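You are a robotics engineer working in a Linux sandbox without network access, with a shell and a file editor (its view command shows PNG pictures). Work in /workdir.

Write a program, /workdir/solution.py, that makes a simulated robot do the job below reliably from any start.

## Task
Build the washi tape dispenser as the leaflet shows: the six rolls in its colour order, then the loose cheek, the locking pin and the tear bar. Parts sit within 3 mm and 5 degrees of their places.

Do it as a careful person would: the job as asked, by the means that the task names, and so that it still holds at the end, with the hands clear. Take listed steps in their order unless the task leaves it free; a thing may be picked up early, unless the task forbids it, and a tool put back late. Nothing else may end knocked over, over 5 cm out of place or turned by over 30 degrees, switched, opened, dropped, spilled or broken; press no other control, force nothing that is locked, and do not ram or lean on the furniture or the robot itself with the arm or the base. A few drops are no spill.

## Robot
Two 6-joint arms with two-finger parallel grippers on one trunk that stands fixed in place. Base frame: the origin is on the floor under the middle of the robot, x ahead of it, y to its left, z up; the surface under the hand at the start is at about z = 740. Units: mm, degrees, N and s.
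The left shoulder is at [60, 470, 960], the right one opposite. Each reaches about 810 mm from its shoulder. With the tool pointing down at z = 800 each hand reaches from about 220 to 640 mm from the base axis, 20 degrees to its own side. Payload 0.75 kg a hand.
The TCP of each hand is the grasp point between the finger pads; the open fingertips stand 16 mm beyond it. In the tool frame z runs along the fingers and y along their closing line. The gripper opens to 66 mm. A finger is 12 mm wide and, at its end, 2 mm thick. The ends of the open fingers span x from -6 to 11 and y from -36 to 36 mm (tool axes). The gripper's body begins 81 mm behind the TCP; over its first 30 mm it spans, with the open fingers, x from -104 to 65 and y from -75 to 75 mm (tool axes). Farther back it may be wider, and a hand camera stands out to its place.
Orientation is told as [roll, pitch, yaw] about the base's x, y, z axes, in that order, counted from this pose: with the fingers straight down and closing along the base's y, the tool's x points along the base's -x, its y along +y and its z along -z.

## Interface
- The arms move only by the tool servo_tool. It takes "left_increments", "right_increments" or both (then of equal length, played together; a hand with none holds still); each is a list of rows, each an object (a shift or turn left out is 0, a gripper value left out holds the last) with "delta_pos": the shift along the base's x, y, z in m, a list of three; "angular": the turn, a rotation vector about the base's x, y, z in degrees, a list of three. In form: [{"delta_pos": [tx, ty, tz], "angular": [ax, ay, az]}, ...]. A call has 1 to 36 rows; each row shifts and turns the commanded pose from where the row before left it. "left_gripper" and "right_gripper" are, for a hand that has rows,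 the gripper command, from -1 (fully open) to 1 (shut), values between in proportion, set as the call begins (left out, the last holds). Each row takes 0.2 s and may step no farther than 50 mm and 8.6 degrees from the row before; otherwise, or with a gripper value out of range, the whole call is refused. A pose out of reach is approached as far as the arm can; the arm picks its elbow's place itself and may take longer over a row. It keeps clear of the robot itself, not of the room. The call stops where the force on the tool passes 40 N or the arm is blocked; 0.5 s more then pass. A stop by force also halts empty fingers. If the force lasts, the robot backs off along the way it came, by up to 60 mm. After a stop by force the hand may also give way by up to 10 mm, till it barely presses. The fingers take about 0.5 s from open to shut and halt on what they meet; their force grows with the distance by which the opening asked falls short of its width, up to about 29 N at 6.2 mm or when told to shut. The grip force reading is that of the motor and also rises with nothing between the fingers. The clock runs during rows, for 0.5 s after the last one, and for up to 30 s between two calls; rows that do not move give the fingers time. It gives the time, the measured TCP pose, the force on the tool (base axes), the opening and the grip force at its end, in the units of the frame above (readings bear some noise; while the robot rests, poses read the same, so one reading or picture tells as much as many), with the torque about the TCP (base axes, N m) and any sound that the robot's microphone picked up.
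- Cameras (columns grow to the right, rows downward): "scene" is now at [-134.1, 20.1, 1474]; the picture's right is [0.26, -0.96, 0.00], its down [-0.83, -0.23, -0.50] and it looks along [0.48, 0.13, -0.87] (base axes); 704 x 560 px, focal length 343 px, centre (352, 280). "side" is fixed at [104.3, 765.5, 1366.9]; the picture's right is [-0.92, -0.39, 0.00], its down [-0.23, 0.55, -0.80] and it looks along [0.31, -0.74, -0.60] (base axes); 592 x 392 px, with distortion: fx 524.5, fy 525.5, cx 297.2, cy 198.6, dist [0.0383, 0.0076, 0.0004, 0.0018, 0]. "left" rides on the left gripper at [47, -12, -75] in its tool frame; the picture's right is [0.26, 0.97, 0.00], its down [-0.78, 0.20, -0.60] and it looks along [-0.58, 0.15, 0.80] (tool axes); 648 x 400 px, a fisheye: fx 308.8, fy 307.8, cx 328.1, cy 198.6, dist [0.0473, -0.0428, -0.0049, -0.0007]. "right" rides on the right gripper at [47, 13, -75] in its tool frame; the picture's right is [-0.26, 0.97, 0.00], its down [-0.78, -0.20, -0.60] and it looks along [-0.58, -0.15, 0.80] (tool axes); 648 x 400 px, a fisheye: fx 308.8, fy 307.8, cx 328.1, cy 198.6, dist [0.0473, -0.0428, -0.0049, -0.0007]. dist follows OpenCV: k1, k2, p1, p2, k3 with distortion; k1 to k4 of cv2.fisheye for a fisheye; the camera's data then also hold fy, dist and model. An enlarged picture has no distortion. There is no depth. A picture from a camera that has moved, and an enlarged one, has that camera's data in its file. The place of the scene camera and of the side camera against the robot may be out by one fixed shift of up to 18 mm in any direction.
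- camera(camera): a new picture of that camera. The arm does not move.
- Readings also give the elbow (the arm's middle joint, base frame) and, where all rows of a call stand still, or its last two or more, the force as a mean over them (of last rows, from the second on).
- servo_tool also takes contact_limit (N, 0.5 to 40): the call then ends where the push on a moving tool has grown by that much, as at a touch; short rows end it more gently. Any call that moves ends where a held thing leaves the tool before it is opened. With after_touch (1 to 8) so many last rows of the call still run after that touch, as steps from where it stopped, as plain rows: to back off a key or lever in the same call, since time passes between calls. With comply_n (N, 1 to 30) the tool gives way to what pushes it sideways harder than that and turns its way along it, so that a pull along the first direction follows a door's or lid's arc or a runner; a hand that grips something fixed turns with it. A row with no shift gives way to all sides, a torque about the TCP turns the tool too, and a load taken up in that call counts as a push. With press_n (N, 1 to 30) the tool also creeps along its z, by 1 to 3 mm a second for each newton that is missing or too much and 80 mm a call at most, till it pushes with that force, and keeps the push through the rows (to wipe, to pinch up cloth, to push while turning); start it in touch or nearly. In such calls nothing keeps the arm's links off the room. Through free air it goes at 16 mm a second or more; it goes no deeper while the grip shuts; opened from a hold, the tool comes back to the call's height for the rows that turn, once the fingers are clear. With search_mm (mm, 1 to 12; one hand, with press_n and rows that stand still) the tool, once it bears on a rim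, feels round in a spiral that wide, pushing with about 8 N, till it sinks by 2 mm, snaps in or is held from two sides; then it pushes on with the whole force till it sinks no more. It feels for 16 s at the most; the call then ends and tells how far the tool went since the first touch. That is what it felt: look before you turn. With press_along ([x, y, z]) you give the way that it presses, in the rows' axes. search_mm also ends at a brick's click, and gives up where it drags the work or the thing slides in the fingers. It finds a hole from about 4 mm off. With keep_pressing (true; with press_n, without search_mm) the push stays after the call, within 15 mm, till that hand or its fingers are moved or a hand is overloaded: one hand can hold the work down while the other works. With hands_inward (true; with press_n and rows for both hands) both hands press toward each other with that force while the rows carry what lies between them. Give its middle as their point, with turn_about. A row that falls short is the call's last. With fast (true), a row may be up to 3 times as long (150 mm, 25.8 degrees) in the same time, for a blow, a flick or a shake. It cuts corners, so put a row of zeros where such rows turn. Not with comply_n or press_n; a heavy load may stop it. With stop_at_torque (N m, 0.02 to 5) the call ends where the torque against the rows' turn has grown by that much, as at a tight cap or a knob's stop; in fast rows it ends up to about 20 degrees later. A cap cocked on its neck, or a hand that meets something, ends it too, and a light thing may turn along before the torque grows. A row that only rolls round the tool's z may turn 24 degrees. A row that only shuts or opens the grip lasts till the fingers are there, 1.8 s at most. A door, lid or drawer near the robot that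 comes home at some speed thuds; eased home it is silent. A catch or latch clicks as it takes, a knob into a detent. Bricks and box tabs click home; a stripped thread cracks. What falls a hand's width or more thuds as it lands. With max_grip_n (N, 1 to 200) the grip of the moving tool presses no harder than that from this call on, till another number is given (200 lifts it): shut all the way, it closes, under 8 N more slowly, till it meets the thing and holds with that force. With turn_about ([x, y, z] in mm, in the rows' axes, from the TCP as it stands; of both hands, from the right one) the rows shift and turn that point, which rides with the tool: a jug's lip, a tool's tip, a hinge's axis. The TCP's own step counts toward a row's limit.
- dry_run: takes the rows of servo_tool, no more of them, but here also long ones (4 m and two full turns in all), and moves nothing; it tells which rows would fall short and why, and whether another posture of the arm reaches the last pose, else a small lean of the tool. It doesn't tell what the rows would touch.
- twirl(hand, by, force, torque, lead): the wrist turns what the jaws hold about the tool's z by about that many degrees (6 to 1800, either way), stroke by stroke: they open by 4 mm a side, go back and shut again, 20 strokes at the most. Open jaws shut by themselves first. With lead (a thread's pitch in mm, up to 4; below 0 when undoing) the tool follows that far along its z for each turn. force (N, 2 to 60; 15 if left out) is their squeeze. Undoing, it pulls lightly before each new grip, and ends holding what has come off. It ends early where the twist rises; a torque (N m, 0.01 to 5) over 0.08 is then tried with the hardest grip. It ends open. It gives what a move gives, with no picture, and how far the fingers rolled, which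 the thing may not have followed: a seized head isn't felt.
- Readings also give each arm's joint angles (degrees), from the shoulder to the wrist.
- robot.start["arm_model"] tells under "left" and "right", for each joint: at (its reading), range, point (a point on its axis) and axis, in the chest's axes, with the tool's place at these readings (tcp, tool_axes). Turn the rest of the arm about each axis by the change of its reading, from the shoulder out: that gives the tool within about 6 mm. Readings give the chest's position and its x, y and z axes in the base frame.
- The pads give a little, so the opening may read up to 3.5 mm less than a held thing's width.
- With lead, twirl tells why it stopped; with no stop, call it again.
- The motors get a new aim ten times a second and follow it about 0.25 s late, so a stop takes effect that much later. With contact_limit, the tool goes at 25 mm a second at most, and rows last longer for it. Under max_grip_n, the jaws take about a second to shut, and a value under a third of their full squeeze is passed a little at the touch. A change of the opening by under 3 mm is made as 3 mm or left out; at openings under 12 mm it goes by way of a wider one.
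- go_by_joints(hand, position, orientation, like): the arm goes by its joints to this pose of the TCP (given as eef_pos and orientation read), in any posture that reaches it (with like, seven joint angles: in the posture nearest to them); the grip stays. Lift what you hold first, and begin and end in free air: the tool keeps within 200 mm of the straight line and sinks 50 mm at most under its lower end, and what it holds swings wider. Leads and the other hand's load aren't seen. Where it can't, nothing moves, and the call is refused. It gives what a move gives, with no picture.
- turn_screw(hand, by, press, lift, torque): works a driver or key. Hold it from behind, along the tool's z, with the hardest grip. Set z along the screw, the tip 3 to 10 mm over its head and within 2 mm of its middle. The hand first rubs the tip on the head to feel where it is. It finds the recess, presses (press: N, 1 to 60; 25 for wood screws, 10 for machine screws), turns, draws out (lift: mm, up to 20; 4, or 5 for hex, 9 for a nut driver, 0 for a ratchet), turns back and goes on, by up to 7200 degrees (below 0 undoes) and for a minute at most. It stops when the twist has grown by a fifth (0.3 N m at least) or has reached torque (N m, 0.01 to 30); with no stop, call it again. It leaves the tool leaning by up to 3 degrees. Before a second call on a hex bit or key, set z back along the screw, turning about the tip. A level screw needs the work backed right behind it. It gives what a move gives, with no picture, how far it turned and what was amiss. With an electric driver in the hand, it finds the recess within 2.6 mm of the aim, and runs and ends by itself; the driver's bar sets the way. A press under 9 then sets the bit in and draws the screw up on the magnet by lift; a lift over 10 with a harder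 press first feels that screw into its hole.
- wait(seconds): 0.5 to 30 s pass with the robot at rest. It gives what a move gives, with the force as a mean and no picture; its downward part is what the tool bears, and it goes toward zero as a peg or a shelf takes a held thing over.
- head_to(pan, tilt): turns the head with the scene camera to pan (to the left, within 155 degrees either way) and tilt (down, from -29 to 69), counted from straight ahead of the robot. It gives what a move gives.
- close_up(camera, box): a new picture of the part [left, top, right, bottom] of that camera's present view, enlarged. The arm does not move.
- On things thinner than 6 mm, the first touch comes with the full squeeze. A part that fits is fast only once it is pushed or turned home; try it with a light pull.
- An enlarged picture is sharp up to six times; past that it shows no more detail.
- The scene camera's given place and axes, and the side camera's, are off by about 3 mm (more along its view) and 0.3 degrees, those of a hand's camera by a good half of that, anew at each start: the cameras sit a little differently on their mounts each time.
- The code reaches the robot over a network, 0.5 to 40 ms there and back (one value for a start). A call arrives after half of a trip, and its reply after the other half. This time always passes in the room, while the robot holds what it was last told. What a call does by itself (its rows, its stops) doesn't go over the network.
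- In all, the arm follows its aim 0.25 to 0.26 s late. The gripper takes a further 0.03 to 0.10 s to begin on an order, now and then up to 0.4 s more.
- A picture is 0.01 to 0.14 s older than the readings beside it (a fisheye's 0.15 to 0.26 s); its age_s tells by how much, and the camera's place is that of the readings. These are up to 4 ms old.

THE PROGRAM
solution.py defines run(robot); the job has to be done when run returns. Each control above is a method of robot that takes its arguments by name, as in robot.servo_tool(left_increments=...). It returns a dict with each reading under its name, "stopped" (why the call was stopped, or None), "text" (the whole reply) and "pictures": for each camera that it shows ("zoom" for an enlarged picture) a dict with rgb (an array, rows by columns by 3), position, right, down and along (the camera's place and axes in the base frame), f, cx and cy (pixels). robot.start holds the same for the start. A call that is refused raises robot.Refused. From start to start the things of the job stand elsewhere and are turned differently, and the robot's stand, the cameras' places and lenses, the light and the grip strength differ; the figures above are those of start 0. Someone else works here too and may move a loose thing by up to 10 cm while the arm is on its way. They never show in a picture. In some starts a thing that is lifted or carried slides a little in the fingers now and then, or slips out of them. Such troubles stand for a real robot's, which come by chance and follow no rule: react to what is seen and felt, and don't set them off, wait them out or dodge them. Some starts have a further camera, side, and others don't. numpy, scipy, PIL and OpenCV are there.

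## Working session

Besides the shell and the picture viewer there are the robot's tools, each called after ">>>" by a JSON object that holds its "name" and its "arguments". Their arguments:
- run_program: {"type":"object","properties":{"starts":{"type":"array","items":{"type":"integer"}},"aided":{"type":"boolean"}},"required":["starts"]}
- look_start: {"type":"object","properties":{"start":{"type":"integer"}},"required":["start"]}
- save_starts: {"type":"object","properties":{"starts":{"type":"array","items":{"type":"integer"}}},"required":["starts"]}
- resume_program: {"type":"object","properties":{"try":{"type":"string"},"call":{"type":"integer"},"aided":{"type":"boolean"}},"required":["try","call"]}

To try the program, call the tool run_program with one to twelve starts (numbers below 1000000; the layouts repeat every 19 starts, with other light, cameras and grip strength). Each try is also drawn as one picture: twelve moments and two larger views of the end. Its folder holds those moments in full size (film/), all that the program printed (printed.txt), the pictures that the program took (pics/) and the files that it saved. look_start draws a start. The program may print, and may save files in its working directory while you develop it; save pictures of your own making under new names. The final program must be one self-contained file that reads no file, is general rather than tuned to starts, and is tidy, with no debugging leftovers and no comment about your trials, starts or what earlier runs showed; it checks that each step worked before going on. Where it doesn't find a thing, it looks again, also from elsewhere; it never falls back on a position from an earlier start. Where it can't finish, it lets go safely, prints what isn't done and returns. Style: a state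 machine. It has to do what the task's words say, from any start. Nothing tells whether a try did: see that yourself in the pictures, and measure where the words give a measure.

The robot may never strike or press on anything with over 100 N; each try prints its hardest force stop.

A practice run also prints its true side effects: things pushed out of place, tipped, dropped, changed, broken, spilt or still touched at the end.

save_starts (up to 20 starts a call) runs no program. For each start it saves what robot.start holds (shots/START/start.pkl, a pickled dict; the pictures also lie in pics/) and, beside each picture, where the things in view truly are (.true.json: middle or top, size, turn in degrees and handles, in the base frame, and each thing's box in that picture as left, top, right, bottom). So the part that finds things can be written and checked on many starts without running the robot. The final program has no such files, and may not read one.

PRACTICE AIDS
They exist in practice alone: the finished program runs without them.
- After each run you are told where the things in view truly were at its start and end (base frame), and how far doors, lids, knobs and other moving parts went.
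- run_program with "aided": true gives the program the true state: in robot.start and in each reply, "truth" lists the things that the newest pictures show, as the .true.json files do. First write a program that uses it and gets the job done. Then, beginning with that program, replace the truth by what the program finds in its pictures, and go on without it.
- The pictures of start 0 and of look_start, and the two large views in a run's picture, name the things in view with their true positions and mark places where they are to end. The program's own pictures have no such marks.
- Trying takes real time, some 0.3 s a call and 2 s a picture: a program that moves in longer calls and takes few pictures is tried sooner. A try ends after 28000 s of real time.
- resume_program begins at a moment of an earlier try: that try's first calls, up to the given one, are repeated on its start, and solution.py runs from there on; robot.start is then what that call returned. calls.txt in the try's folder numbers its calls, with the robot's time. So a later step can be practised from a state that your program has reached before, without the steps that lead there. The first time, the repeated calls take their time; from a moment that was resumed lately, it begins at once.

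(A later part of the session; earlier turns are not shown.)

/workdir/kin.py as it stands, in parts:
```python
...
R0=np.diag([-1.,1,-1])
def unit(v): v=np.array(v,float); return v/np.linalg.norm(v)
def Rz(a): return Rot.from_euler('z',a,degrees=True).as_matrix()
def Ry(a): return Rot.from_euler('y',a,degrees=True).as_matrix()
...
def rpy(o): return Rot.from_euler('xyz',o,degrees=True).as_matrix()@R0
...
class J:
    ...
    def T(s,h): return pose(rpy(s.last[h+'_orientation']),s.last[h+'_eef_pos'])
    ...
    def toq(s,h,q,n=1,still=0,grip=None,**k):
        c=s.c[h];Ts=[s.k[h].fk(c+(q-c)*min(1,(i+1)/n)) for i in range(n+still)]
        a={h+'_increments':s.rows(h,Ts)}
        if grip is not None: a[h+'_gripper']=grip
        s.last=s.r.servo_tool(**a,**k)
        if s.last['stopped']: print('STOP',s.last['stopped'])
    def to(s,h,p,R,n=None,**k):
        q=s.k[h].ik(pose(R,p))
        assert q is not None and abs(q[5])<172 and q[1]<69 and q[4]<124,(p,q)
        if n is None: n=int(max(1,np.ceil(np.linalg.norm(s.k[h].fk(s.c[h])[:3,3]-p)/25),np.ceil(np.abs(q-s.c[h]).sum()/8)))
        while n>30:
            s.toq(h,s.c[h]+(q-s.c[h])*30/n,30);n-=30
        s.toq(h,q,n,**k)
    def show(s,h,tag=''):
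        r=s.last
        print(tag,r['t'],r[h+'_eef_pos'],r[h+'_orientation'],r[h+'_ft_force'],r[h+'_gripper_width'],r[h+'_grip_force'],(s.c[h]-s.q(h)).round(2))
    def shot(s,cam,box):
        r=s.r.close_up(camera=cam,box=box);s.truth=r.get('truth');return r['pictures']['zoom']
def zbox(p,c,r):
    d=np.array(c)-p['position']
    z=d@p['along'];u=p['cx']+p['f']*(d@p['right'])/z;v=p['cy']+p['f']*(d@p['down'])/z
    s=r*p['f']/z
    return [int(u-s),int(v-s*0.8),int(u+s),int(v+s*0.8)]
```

View /workdir/pics/a.png

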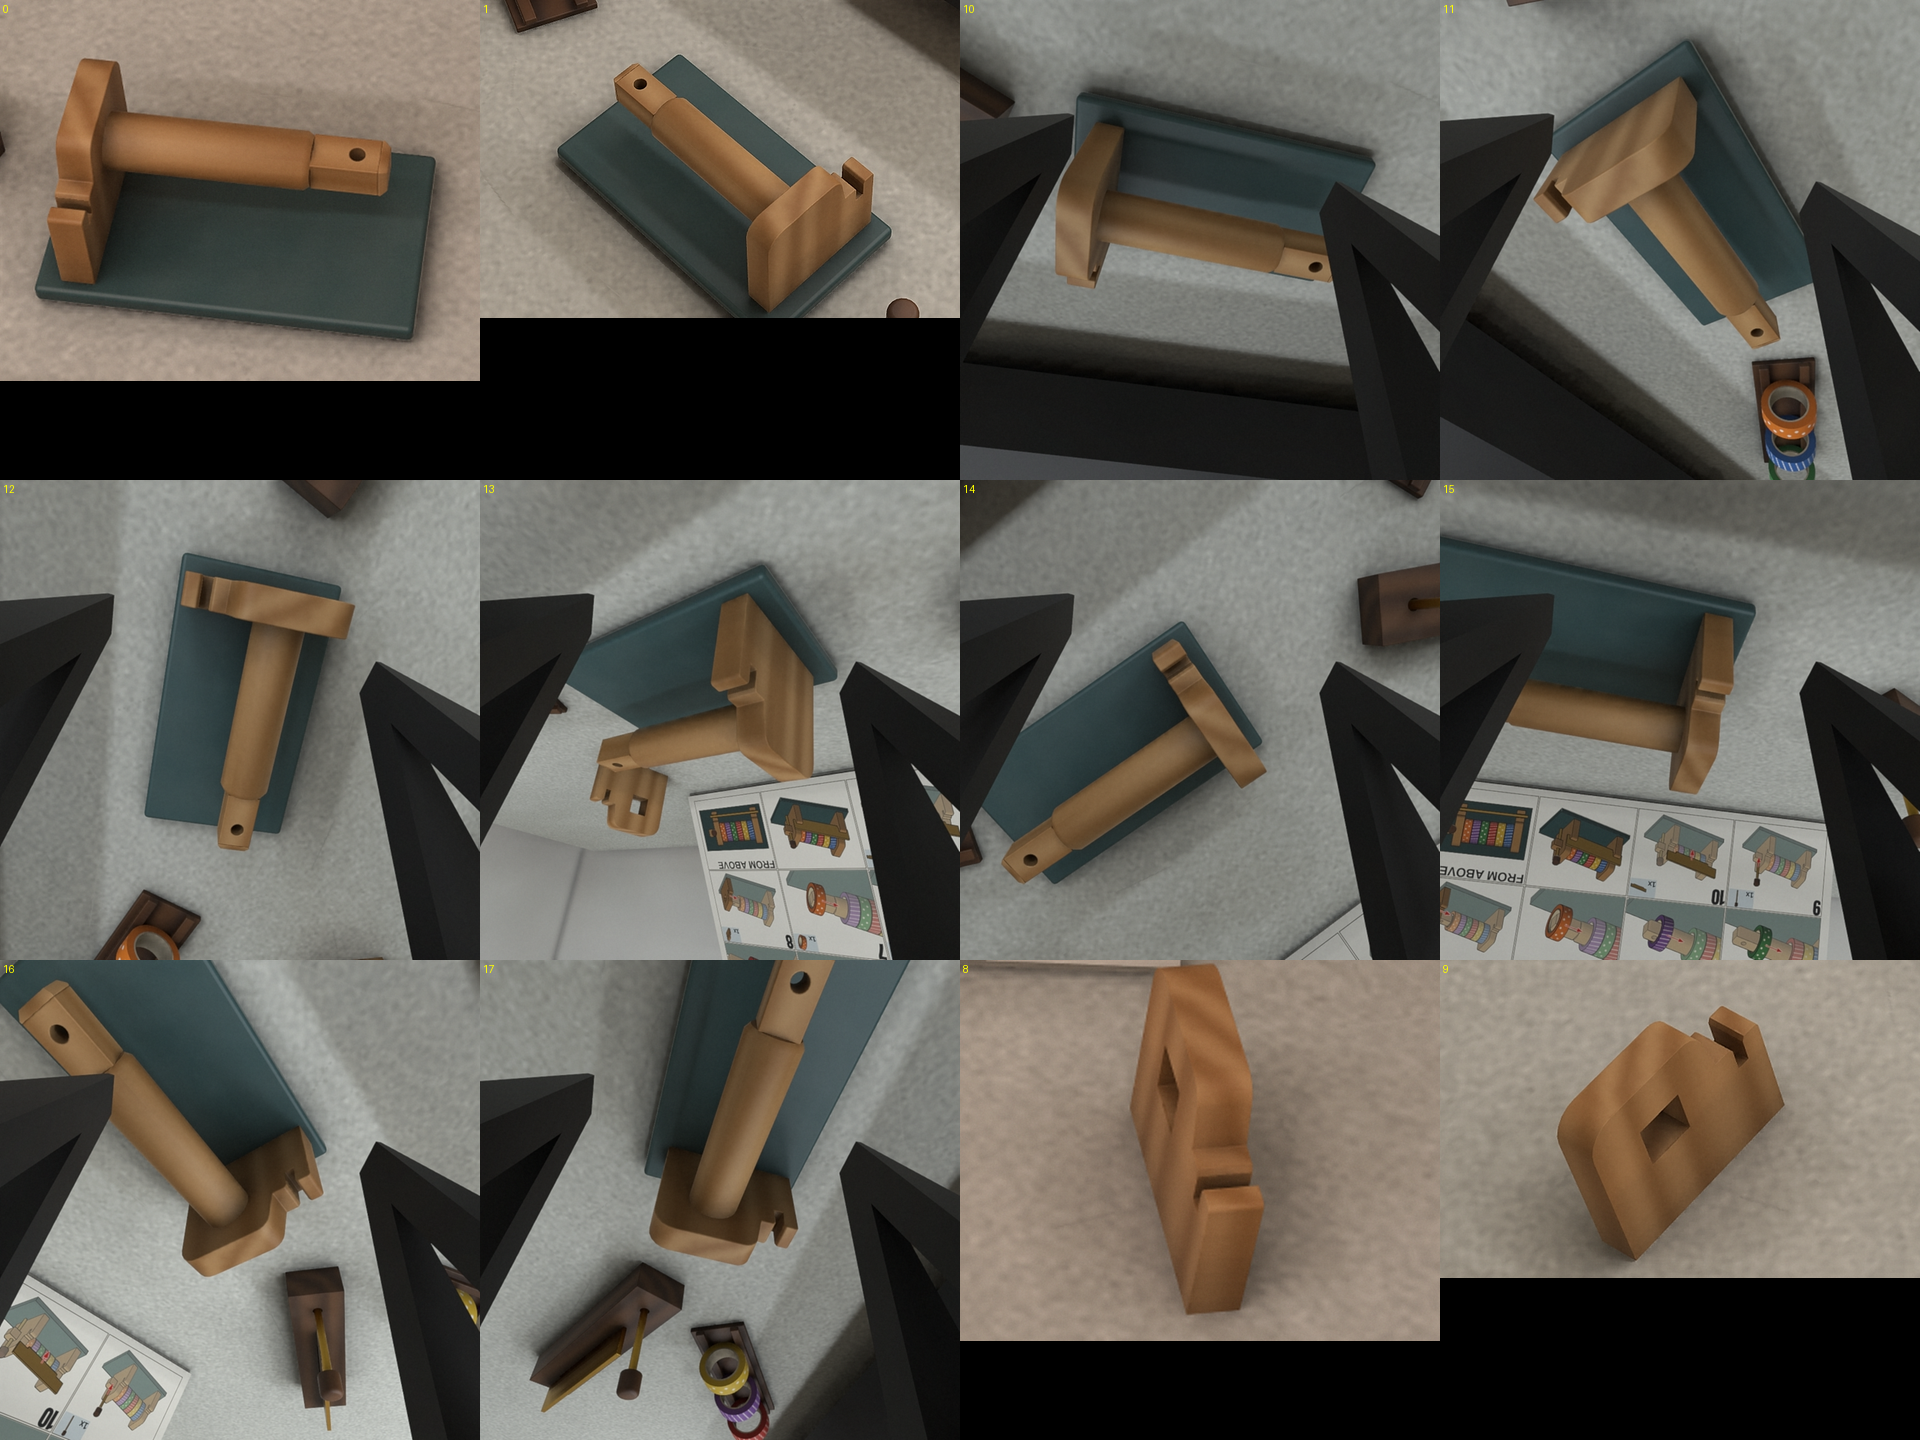

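View /workdir/pics/b.png

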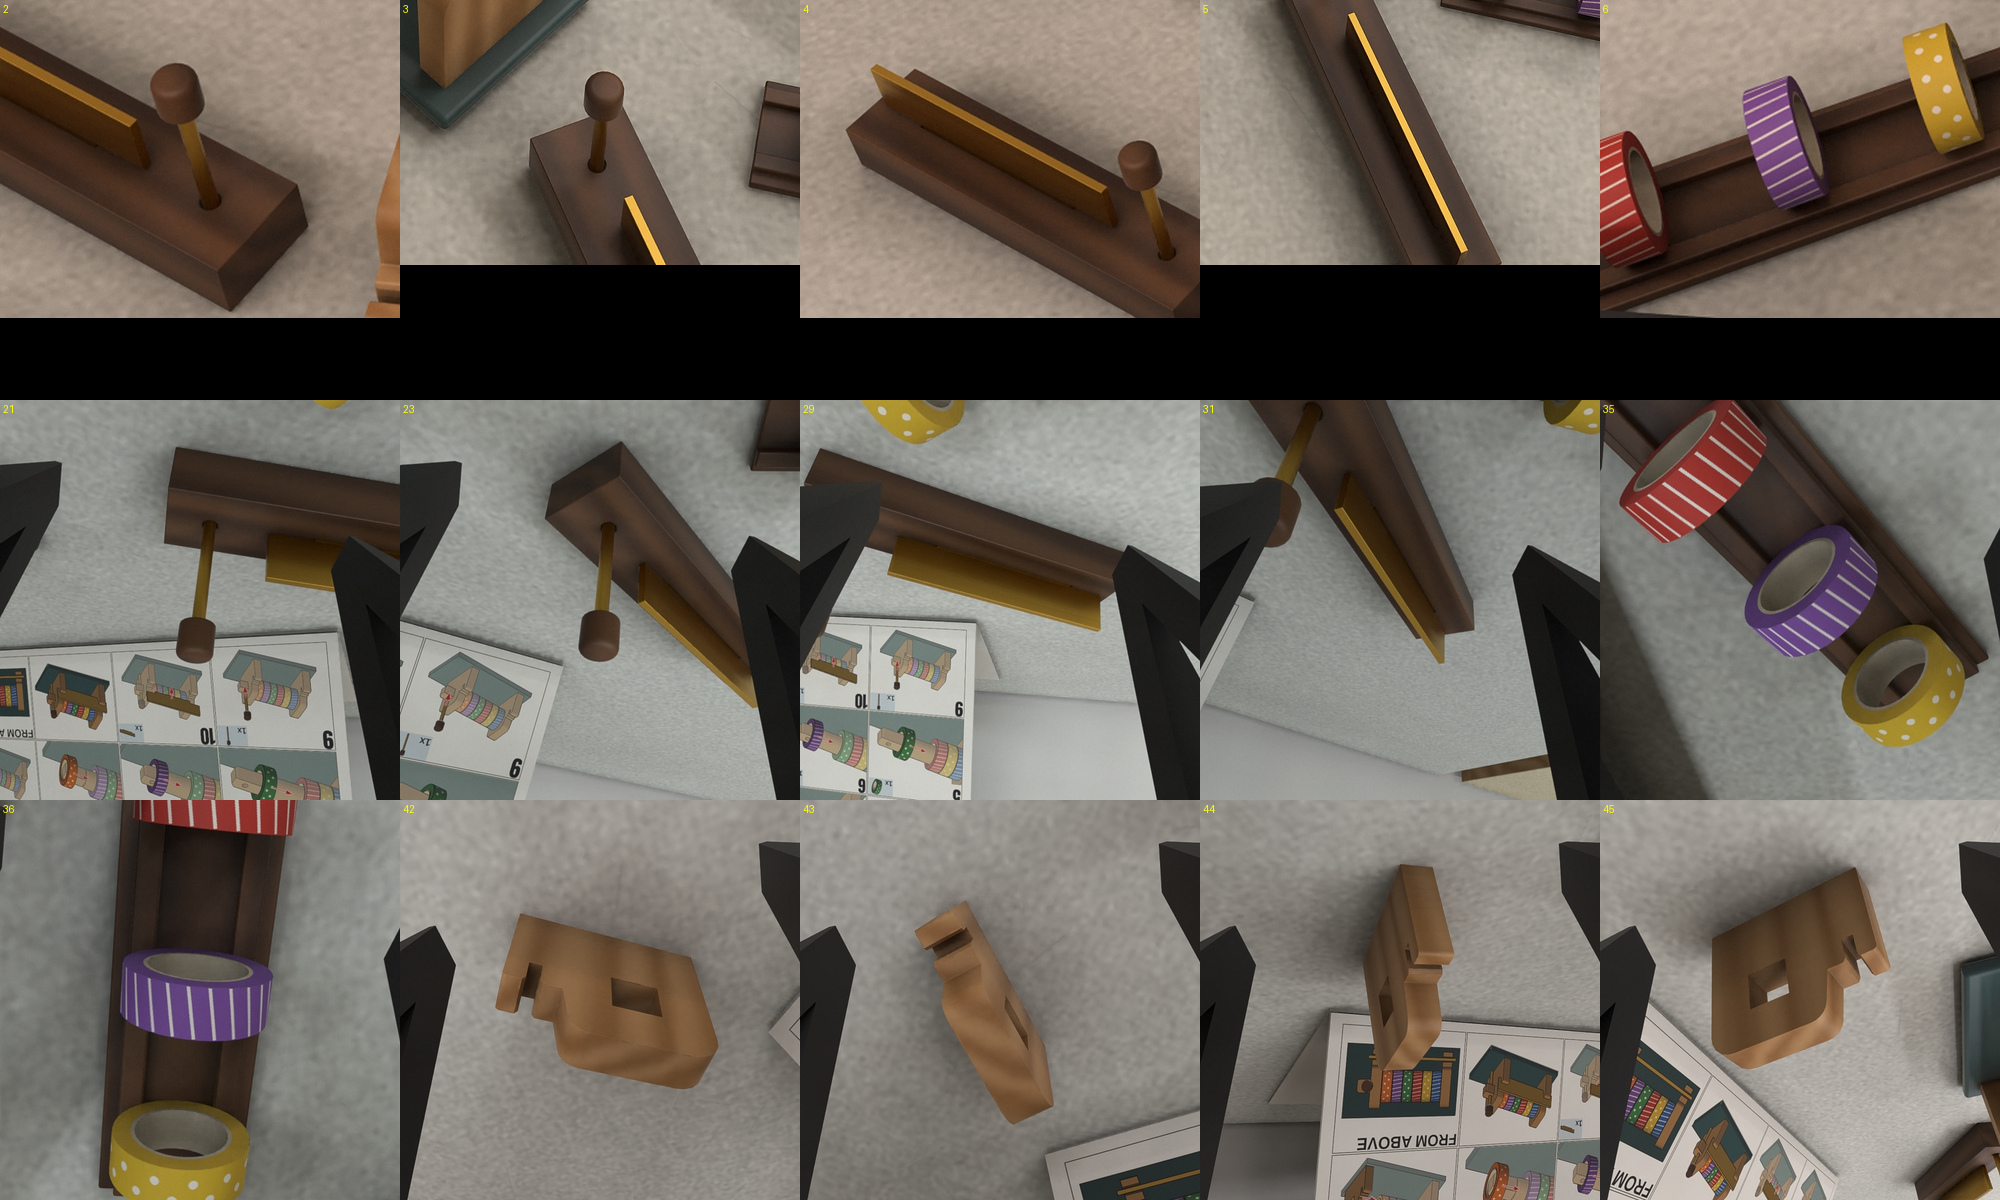

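```bash
cd /workdir; cat kin.py > solution.py; cat >> solution.py <<'E'
def run(robot):
    np.set_printoptions(precision=2,suppress=True,linewidth=150)
    b=J(robot);log=[]
    def rec(name,cam,box):
        z=b.shot(cam,box);log.append((name,cam,z,{k:v for k,v in b.last.items() if k not in('pictures',)}))
    def tr(n): 
        return [t for t in robot.camera(camera='scene')['truth'] if n in t['name']]
    b.to('left',[330,400,1000],R0)
    b.to('right',[400,-420,850],Ry(15)@R0)
    for g in (-1,-0.33,0.33,0.85):
        b.toq('right',b.c['right'],5,grip=g)
        rec('finger','right',[60,0,588,400]);rec('finger','right',[174,20,474,320])
    b.toq('right',b.c['right'],3,grip=-1)
    sc=robot.start['pictures']['scene']
    for n,h,off,dy in(('tear','left',[0,0,16],90+90),('pin','left',[0,0,44],90),('cheek','right',[0,0,32],90),('roll','right',[0,0,8],180)):
        ts=tr(n);t=ts[0] if n!='roll' else min(ts,key=lambda t:t['centre'][1])
        p=np.array(t['centre'])+off;R=Rz(t['yaw']+dy)@R0
        b.to(h,p+[0,0,90],R,grip=-1);b.to(h,p+[0,0,35],R);rec(n+' before',h,[124,0,524,400])
        b.to(h,p-[0,0,4],R,n=6);b.show(h,n)
        b.toq(h,b.c[h],5,grip=1);b.show(h,'grip')
        b.to(h,p+[0,0,70],R,n=6,still=2);b.show(h,'up')
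        rec(n,h,[124,0,524,400]);rec(n,h,[0,0,648,400]);print(b.truth and [x for x in b.truth if n in x['name']][:1])
        rec(n,'scene',zbox(sc,p+[0,0,60],90))
        b.to(h,p,R,n=10,still=2);b.show(h,'down')
        b.toq(h,b.c[h],3,grip=-0.8)
        b.to(h,p+[0,0,120],R)
    pickle.dump(log,open('log.pkl','wb'))
E
cat > vm.py <<'E'
import pickle,sys
from PIL import Image,ImageDraw
def m(ims,out,cols,s,labels=None):
    W=Image.new('RGB',(s*cols,s*((len(ims)+cols-1)//cols)))
    for k,a in enumerate(ims):
        im=Image.fromarray(a);im=im.resize((s,int(s*im.height/im.width)),Image.LANCZOS);ImageDraw.Draw(im).text((3,3),str(labels[k] if labels else k),fill=(255,255,0));W.paste(im,((k%cols)*s,(k//cols)*s))
    W.save(out)
if __name__=='__main__':
    log=pickle.load(open(sys.argv[1],'rb'));idx=[int(x) for x in sys.argv[4:]]
    m([log[i][2]['rgb'] for i in idx],'/workdir/pics/a.png',int(sys.argv[2]),int(sys.argv[3]),idx)
E
```

```text
(no output)
```

>>> {"name": "run_program", "arguments": {"starts": [3], "aided": true}}

```text
start 3: the program ran to its end; ended at 89 s after 67 calls; force stops 0; side effects: none; picture: runs/010_start3/film.png
truly, at the start (base frame, mm): dispenser stand middle [387.0, -21.0, 782.0], turned -48.0 degrees; washi roll middle [243.0, -319.0, 767.0], turned -79.0 degrees; washi roll middle [266.0, 126.0, 767.0], turned -82.0 degrees; washi roll middle [251.0, 235.0, 767.0], turned -82.0 degrees; washi roll middle [254.0, -373.0, 767.0], turned -79.0 degrees; washi roll middle [258.0, 180.0, 767.0], turned -82.0 degrees; washi roll middle [233.0, -265.0, 767.0], turned -79.0 degrees; loose cheek middle [435.0, -264.0, 776.0], turned -101.0 degrees; locking pin middle [388.0, 171.0, 790.0], turned -90.0 degrees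; tear bar middle [389.0, 269.0, 776.0], turned -90.0 degrees; roll rest middle [258.0, 180.0, 745.0], turned -82.0 degrees; parts block middle [389.0, 246.0, 753.0], turned -90.0 degrees; roll rest middle [243.0, -319.0, 745.0], turned -79.0 degrees; leaflet middle [673.0, -35.0, 873.0], turned -83.0 degrees
truly, at the end (base frame, mm): dispenser stand middle [387.0, -21.0, 782.0], turned -48.0 degrees; washi roll middle [245.0, -319.0, 767.0], turned 12.0 degrees; washi roll middle [266.0, 126.0, 767.0], turned -82.0 degrees; washi roll middle [251.0, 235.0, 767.0], turned -82.0 degrees; washi roll middle [256.0, -370.0, 767.0], turned -6.0 degrees; washi roll middle [258.0, 180.0, 767.0], turned -82.0 degrees; washi roll middle [233.0, -266.0, 767.0], turned 11.0 degrees; loose cheek middle [440.0, -258.0, 776.0], turned -95.0 degrees; locking pin middle [414.0, 56.0, 746.0], turned -131.0 degrees; tear bar middle [388.0, 268.0, 782.0], turned -89.0 degrees; roll rest middle [245.0, -319.0, 745.0], turned -78.0 degrees; parts block middle [381.0, 249.0, 753.0], turned -89.0 degrees; roll rest middle [258.0, 180.0, 745.0], turned -82.0 degrees; leaflet middle [673.0, -35.0, 873.0], turned -83.0 degrees
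9.3, 797.5] [-0.8, -0.9, 89.8] [1.7, -0.8, 2.0] 66.0 0.1 [-0.44  1.41  0.05  1.57 -1.14 -1.42]
grip 28.8 [389.9, 269.2, 796.7] [-1.0, -1.1, 89.8] [-0.3, -1.0, 5.6] 3.6 21.1 [-0.65  1.3  -0.01  2.06 -0.93 -1.89]
up 30.9 [382.5, 273.8, 854.6] [1.3, -2.6, 89.9] [-1.2, 0.1, -4.8] 3.6 22.3 [-0.7  -0.88 -0.39  1.82 -1.16 -1.62]
[{'name': 'tear bar', 'centre': [380.0, 273.0, 834.0], 'size': [138.0, 4.0, 32.0], 'yaw': -89.0, 'tilt': 1, 'foot_top_z': [817.0, 850.0]}]
down 34.0 [388.9, 269.4, 802.8] [-0.8, -1.1, 89.9] [0.0, 0.2, 10.4] 3.6 22.1 [-0.67  1.55  0.09  1.91 -1.54 -1.84]
pin 43.8 [383.0, 175.7, 838.2] [-0.9, -0.7, 1.0] [1.2, -1.1, 1.0] 66.0 0.0 [ 0.21  1.59 -0.88 -0.36  0.47  0.36]
grip 46.1 [382.8, 177.5, 836.9] [-0.5, -0.7, 0.9] [1.7, 0.9, 7.3] 14.5 22.6 [ 0.12  1.45 -0.96  0.25  0.32  0.15]
up 48.3 [379.2, 179.6, 892.9] [1.0, 1.1, 0.9] [0.5, -0.2, -3.5] 13.9 22.2 [ 0.13 -0.8  -1.06 -0.04  0.28  0.28]
[{'name': 'locking pin', 'centre': [380.0, 173.0, 845.0], 'size': [16.0, 16.0, 92.0], 'yaw': -88.0, 'tilt': 1, 'foot_top_z': [799.0, 892.0]}]
STOP stopped in row 12 (left hand): the held thing left the tool; the commanded pose is now the measured one
down 51.0 [382.6, 176.6, 843.8] [-0.7, -0.7, 1.0] [1.5, -0.5, 2.4] 0.0 17.2 [ 0.14  1.73 -0.78 -0.07 -0.01  0.25]
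cheek 59.6 [435.0, -262.8, 812.5] [0.5, -0.8, -11.1] [0.2, -0.7, 2.1] 65.3 0.1 [-0.13  1.34 -0.39  0.01 -0.08 -0.28]
grip 61.5 [433.8, -263.2, 810.9] [0.4, -0.7, -11.1] [-2.8, -2.1, 1.9] 15.5 21.9 [-0.26  1.29 -0.68  0.22  0.16 -0.46]
up 63.7 [428.3, -266.8, 863.6] [-1.2, 1.2, -11.1] [-0.1, 0.3, -3.8] 15.5 22.3 [-0.13 -1.05 -1.44  0.07  0.88 -0.28]
[{'name': 'loose cheek', 'centre': [429.0, -263.0, 829.0], 'size': [16.0, 80.0, 72.0], 'yaw': -96.0, 'tilt': 2, 'foot_top_z': [792.0, 867.0]}]
down 66.7 [435.3, -263.4, 814.6] [0.5, -0.8, -11.1] [0.7, 0.4, 2.0] 15.5 21.8 [-0.14  1.15 -0.5   0.22  0.27 -0.3 ]
roll 78.9 [255.6, -372.5, 780.1] [1.0, -0.8, 101.0] [1.2, 0.7, 2.6] 66.0 0.1 [ 1.02  1.89  0.93 -2.34 -3.53  3.1 ]
grip 80.6 [255.9, -372.4, 779.7] [0.7, -0.9, 100.9] [2.1, -0.2, 4.7] 42.9 22.2 [ 1.02  1.89  0.77 -2.37 -3.05  3.07]
up 82.8 [246.6, -375.2, 845.1] [2.6, -0.5, 101.2] [0.1, -0.1, -5.2] 42.9 22.0 [ 0.68 -0.09  0.08 -1.54 -2.34  1.98]
[{'name': 'washi roll', 'centre': [245.0, -319.0, 767.0], 'size': [44.0, 44.0, 15.0], 'yaw': 12.0, 'tilt': 90, 'foot_top_z': [745.0, 789.0]}]
down 85.8 [254.9, -371.9, 784.5] [0.8, -0.8, 101.0] [-0.4, -1.2, 2.4] 42.9 21.5 [ 0.76  1.95  0.89 -2.12 -3.49  2.61]
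```

```bash
cd /workdir; cp $(find runs/010_start3 -name log.pkl) views2.pkl; python3 vm.py views2.pkl 4 460 8 9 10 11 12 13 14 15 16 17 18 19 20 21 22 23
```

```text
(no output)
```

View /workdir/pics/a.png

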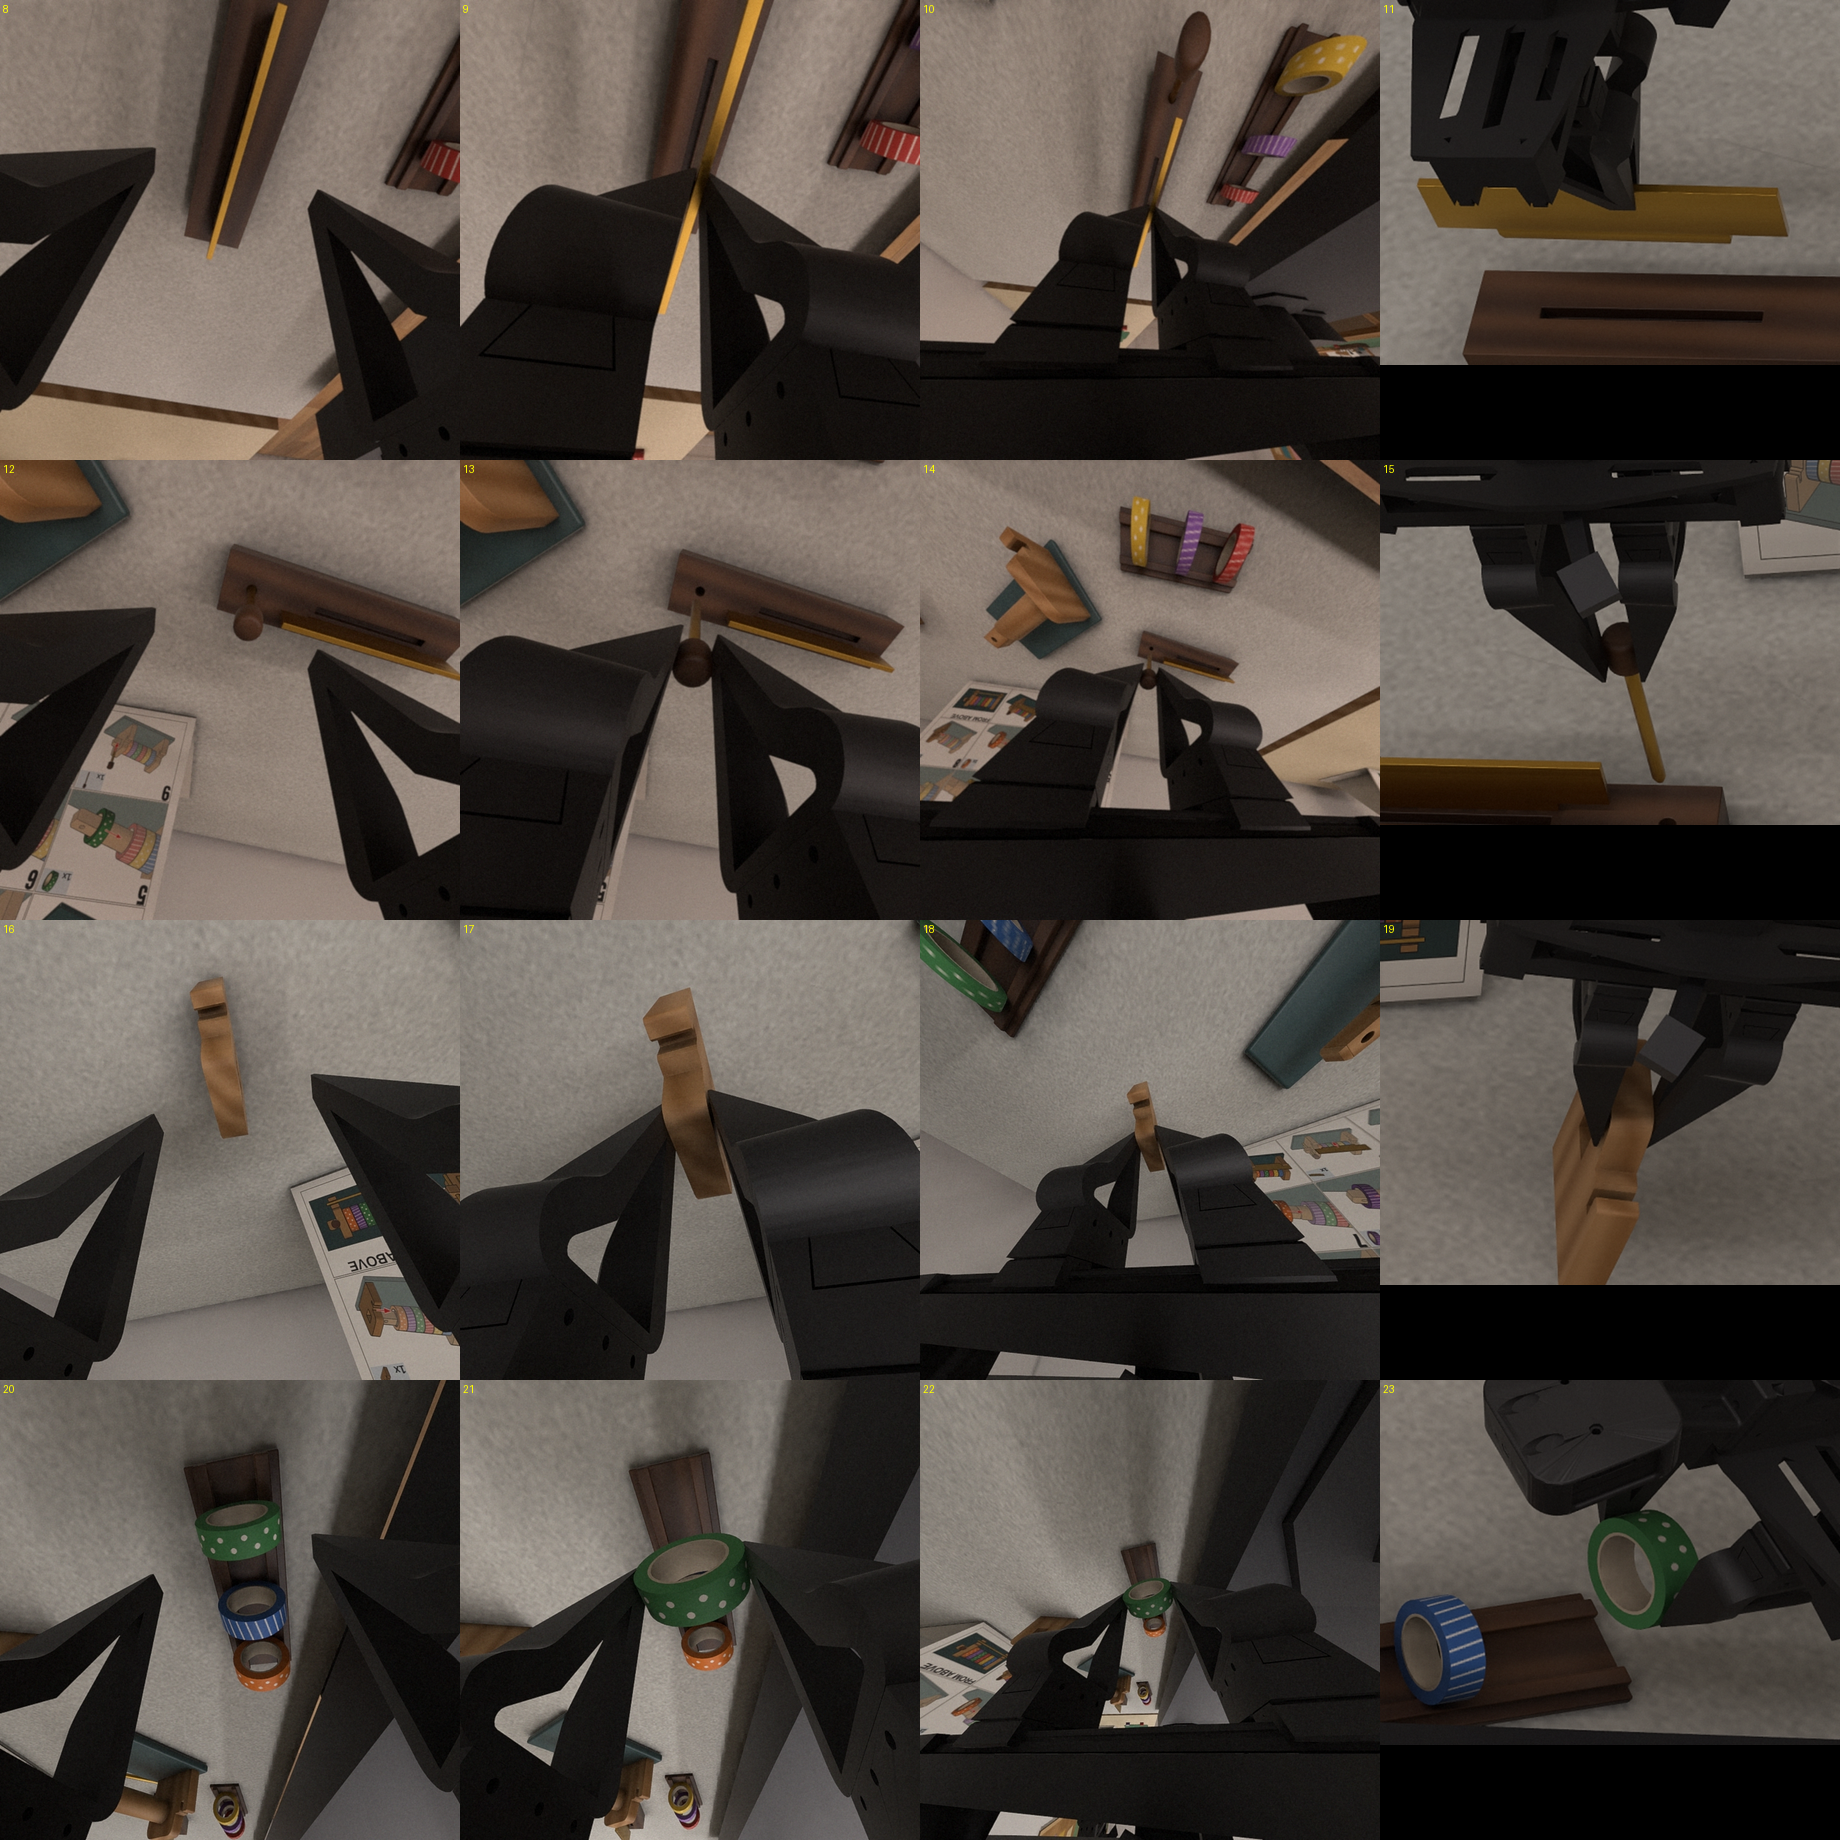

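```bash
cd /workdir; python3 -c "
import pickle,numpy as np,cv2
log=pickle.load(open('views2.pkl','rb'))
ims=[]
for i in (0,2,4,6):
    z=log[i][2];a=(255*(z['rgb']/255.*1.6).clip(0,1)**0.55).astype(np.uint8)
    print(log[i][3]['right_gripper_width'],z['f'],z['cx'],z['cy'])
    a=cv2.resize(a,None,fx=1.5,fy=1.5,interpolation=cv2.INTER_CUBIC)
    for k in range(0,648,50):
        for j in range(0,648,50): cv2.circle(a,(int(k*1.5),int(j*1.5)),1,(255,0,0),-1)
        cv2.putText(a,str(k),(int(k*1.5),12),0,0.4,(255,0,0));cv2.putText(a,str(k),(0,int(k*1.5)),0,0.4,(255,0,0))
    ims.append(a[200:])
cv2.imwrite('pics/a.png',np.vstack([np.hstack(ims[:2]),np.hstack(ims[2:])])[...,::-1])
"
```

```text
66.0 211.5 336.2 320.6
43.9 211.5 336.2 320.6
22.1 211.5 336.2 320.6
4.0 211.5 336.2 320.6
```

View /workdir/pics/a.png

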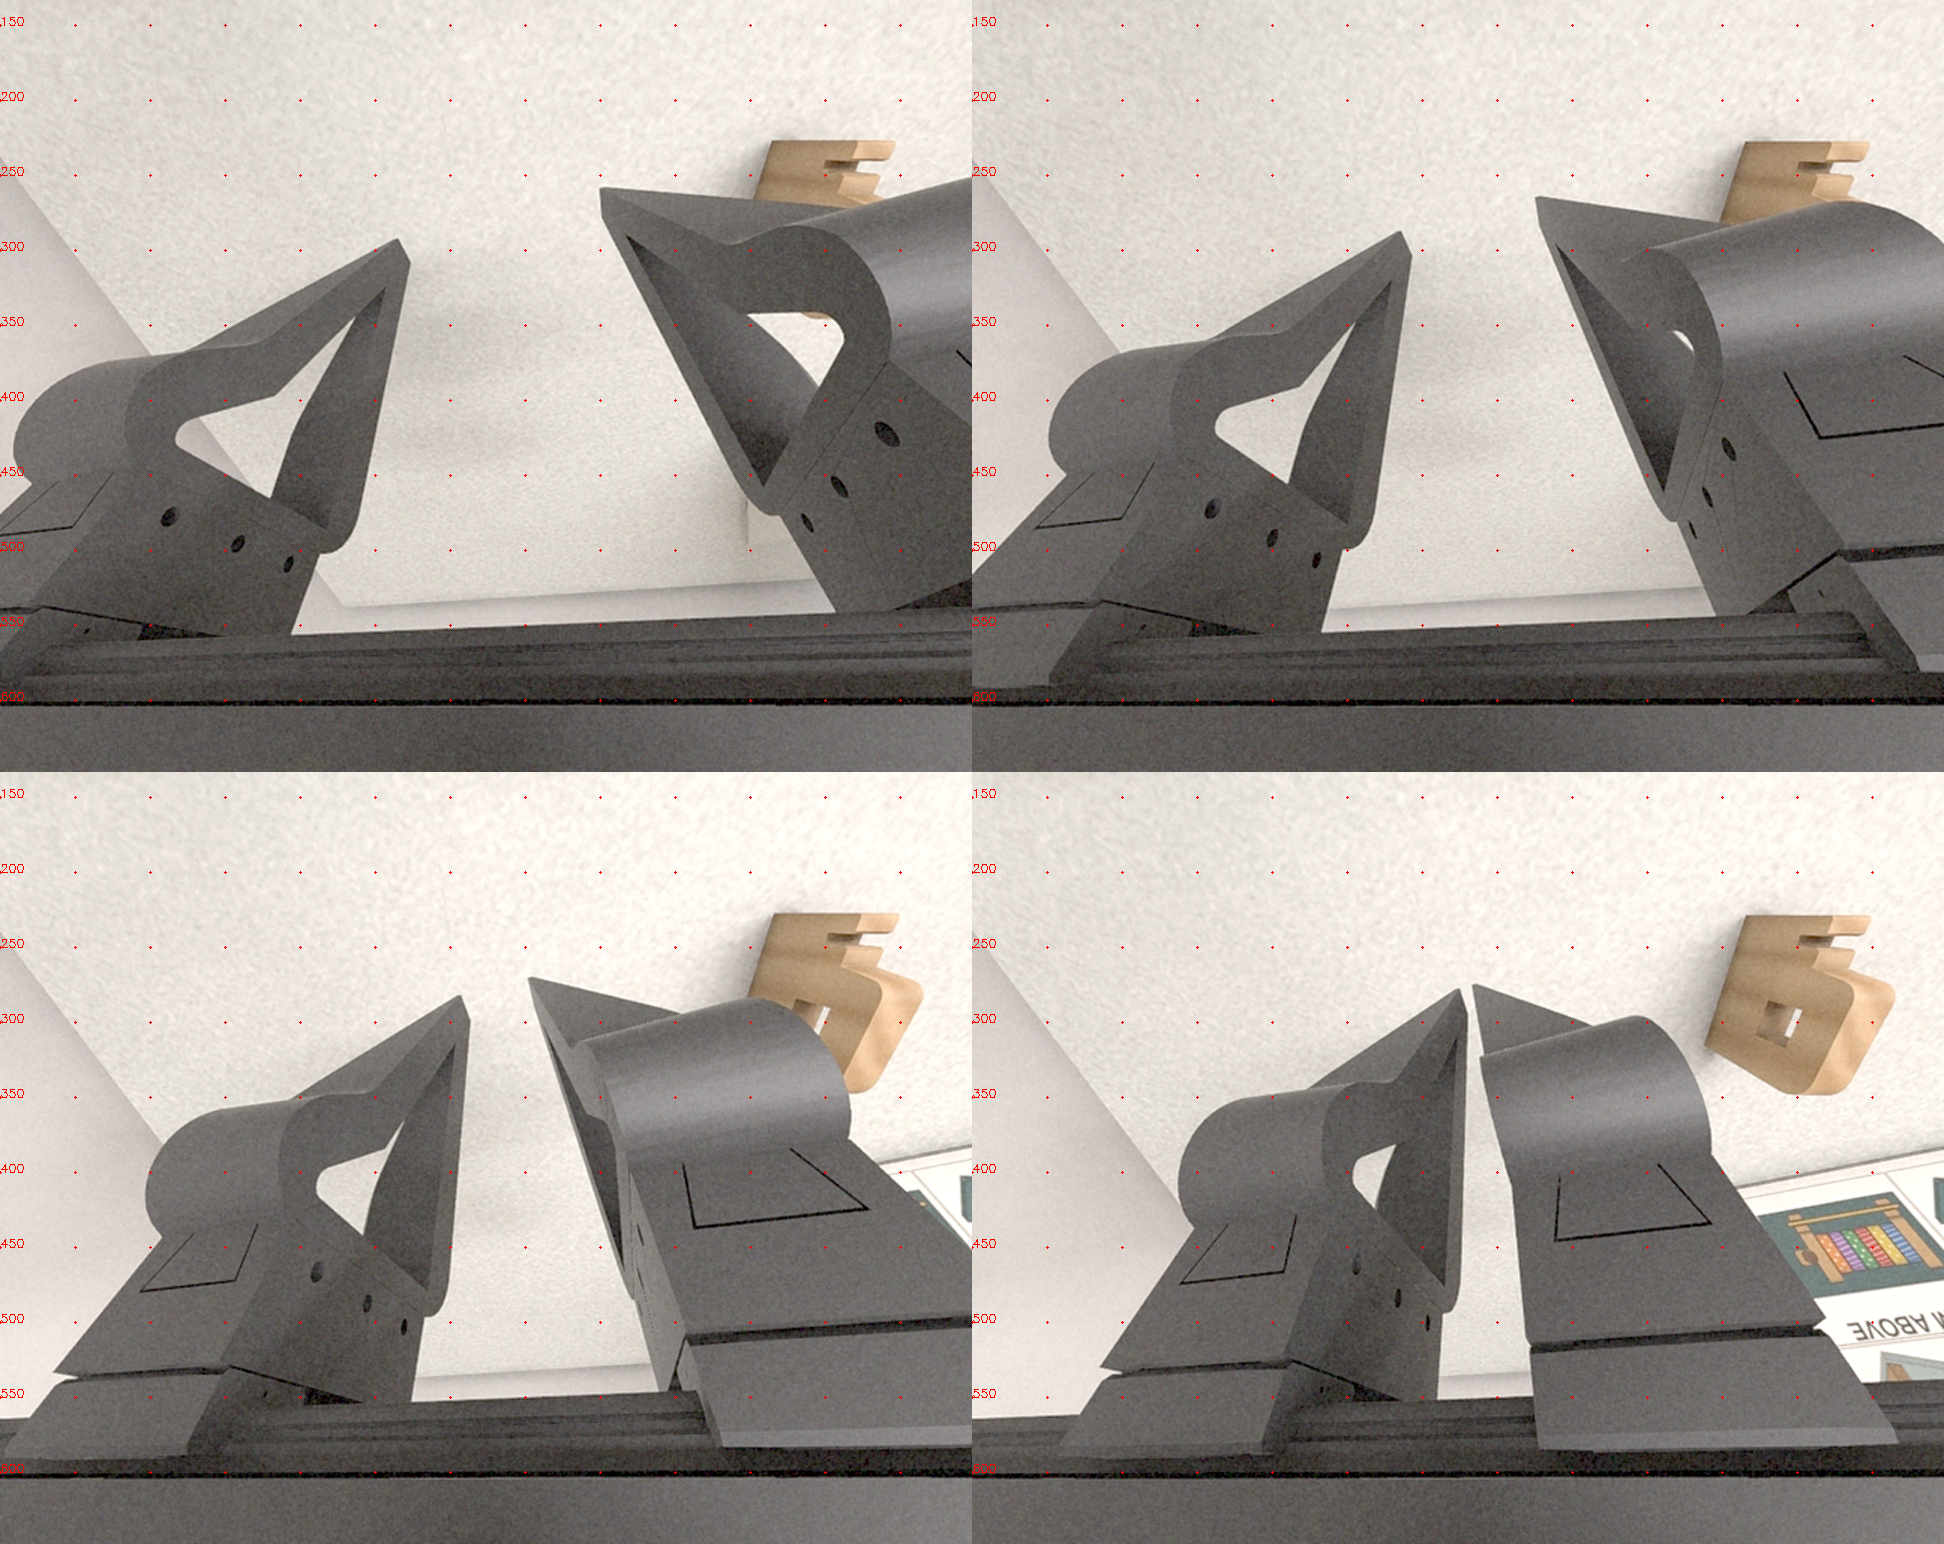

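```bash
cd /workdir; cat > t3.py <<'E'
from kin import *
from scipy.optimize import least_squares
np.set_printoptions(precision=1,suppress=True,linewidth=190)
log=pickle.load(open('views2.pkl','rb'))
def ray(X,Y):
    k=(X>972)+2*(Y>772);z=log[2*k][2];r=log[2*k][3]
    u=(X-972*(X>972))/1.5;v=(Y-772*(Y>772)+200)/1.5
    R=rpy(r['right_orientation']);p=np.array(r['right_eef_pos'])
    d=z['along']+z['right']*(u-z['cx'])/z['f']+z['down']*(v-z['cy'])/z['f']
    return R.T@(z['position']-p),unit(R.T@d),r['right_gripper_width']
def frays(L,Rr):
    out=[]
    for sg,pts in((-1,L),(1,Rr)):
        for p in pts:
            o,d,w=ray(*p);m=np.array([1,sg,1]);out.append((o*m-[0,w/2,0],d*m))
    return out
def tri(n,L,Rr):
    rs=frays(L,Rr);r=least_squares(lambda x:np.concatenate([np.cross(x-o,d) for o,d in rs]),np.zeros(3));print(n,r.x,np.abs(r.fun).max().round(2));return r.x
print(ray(399,239))
A=tri('A',[(399,239),(1400,231),(460,995),(1459,989)],[(601,187),(1537,197),(530,977),(1474,984)])
B=tri('B',[(410,262),(1412,254),(470,1018),(1467,1013)],[(602,215)])
tri('holetip',[(385,288),(1392,279),(455,1044)],[(626,234),(1559,245)])
tri('holebase',[(328,530),(1348,524),(428,1289),(1446,1286)],[(765,487),(1666,493)])
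tri('C',[(340,550),(1358,546),(437,1313),(1453,1310)],[(765,512),(1668,518)])
tri('D',[(265,342),(1290,332),(372,1092),(1392,1082)],[(732,245)])
tri('E',[(140,465)],[(886,363),(630,1165),(1512,1180)])
tri('F',[(32,483),(1067,472),(162,1238),(1194,1228)],[(850,1138),(1712,1156)])
tri('G',[(55,1372),(1100,1366)],[(1826,1323)])
tri('H',[(45,605),(1101,599),(231,1365),(1292,1359)],[(1843,548),(688,1335),(1532,1345)])
tri('knuckle top in',[(150,372),(300,1118),(1340,1098)],[(800,226),(1655,247),(582,1042),(1481,1054)])
tri('knuckle top out',[(90,362),(1120,354),(225,1110),(1250,1098)],[(1845,201),(755,998),(1635,1016)])
def line(n,P,L,Rr):
    rs=frays(L,Rr);N=np.array([unit(np.cross(d,P-o)) for o,d in rs]);d=np.linalg.svd(N)[2][-1];print(n,P+d/d[2]*(-50-P[2]),np.abs(N@d).max())
line('outer +x',A+[0,1.5,0],[(180,352),(1215,342),(292,1100),(1308,1088)],[(845,207),(1715,222),(680,1012),(1595,1026)])
line('inner -x',B,[(358,520),(1372,520),(448,1280),(1461,1290)],[(745,490),(1655,490)])
E
python3 t3.py
```

```text
(array([ 47.3,  13.2, -74.7]), array([-0.4, -0.4,  0.8]), 66.0)
A [ 8.4 -0.3 14. ] 1.14
B [-1.3  0.1 15.6] 1.44
holetip [ 2.9  0.7 -4.5] 0.84
holebase [-15.7   6.1 -54.6] 1.14
C [-21.2   6.3 -56.4] 1.33
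D [ 16.5   7.3 -35.1] 0.99
E [ 18.6   6.6 -57.2] 0.72
F [ 19.4  24.7 -58. ] 0.63
G [ 20.   24.3 -69.5] 0.3
H [ 17.9   6.8 -69.3] 0.9
knuckle top in [ 27.3   5.  -49. ] 1.64
knuckle top out [ 25.7  23.3 -44.3] 0.63
outer +x [ 21.3  28.6 -50. ] 0.013795658405700753
inner -x [-24.    6.2 -50. ] 0.015753787950938784
```

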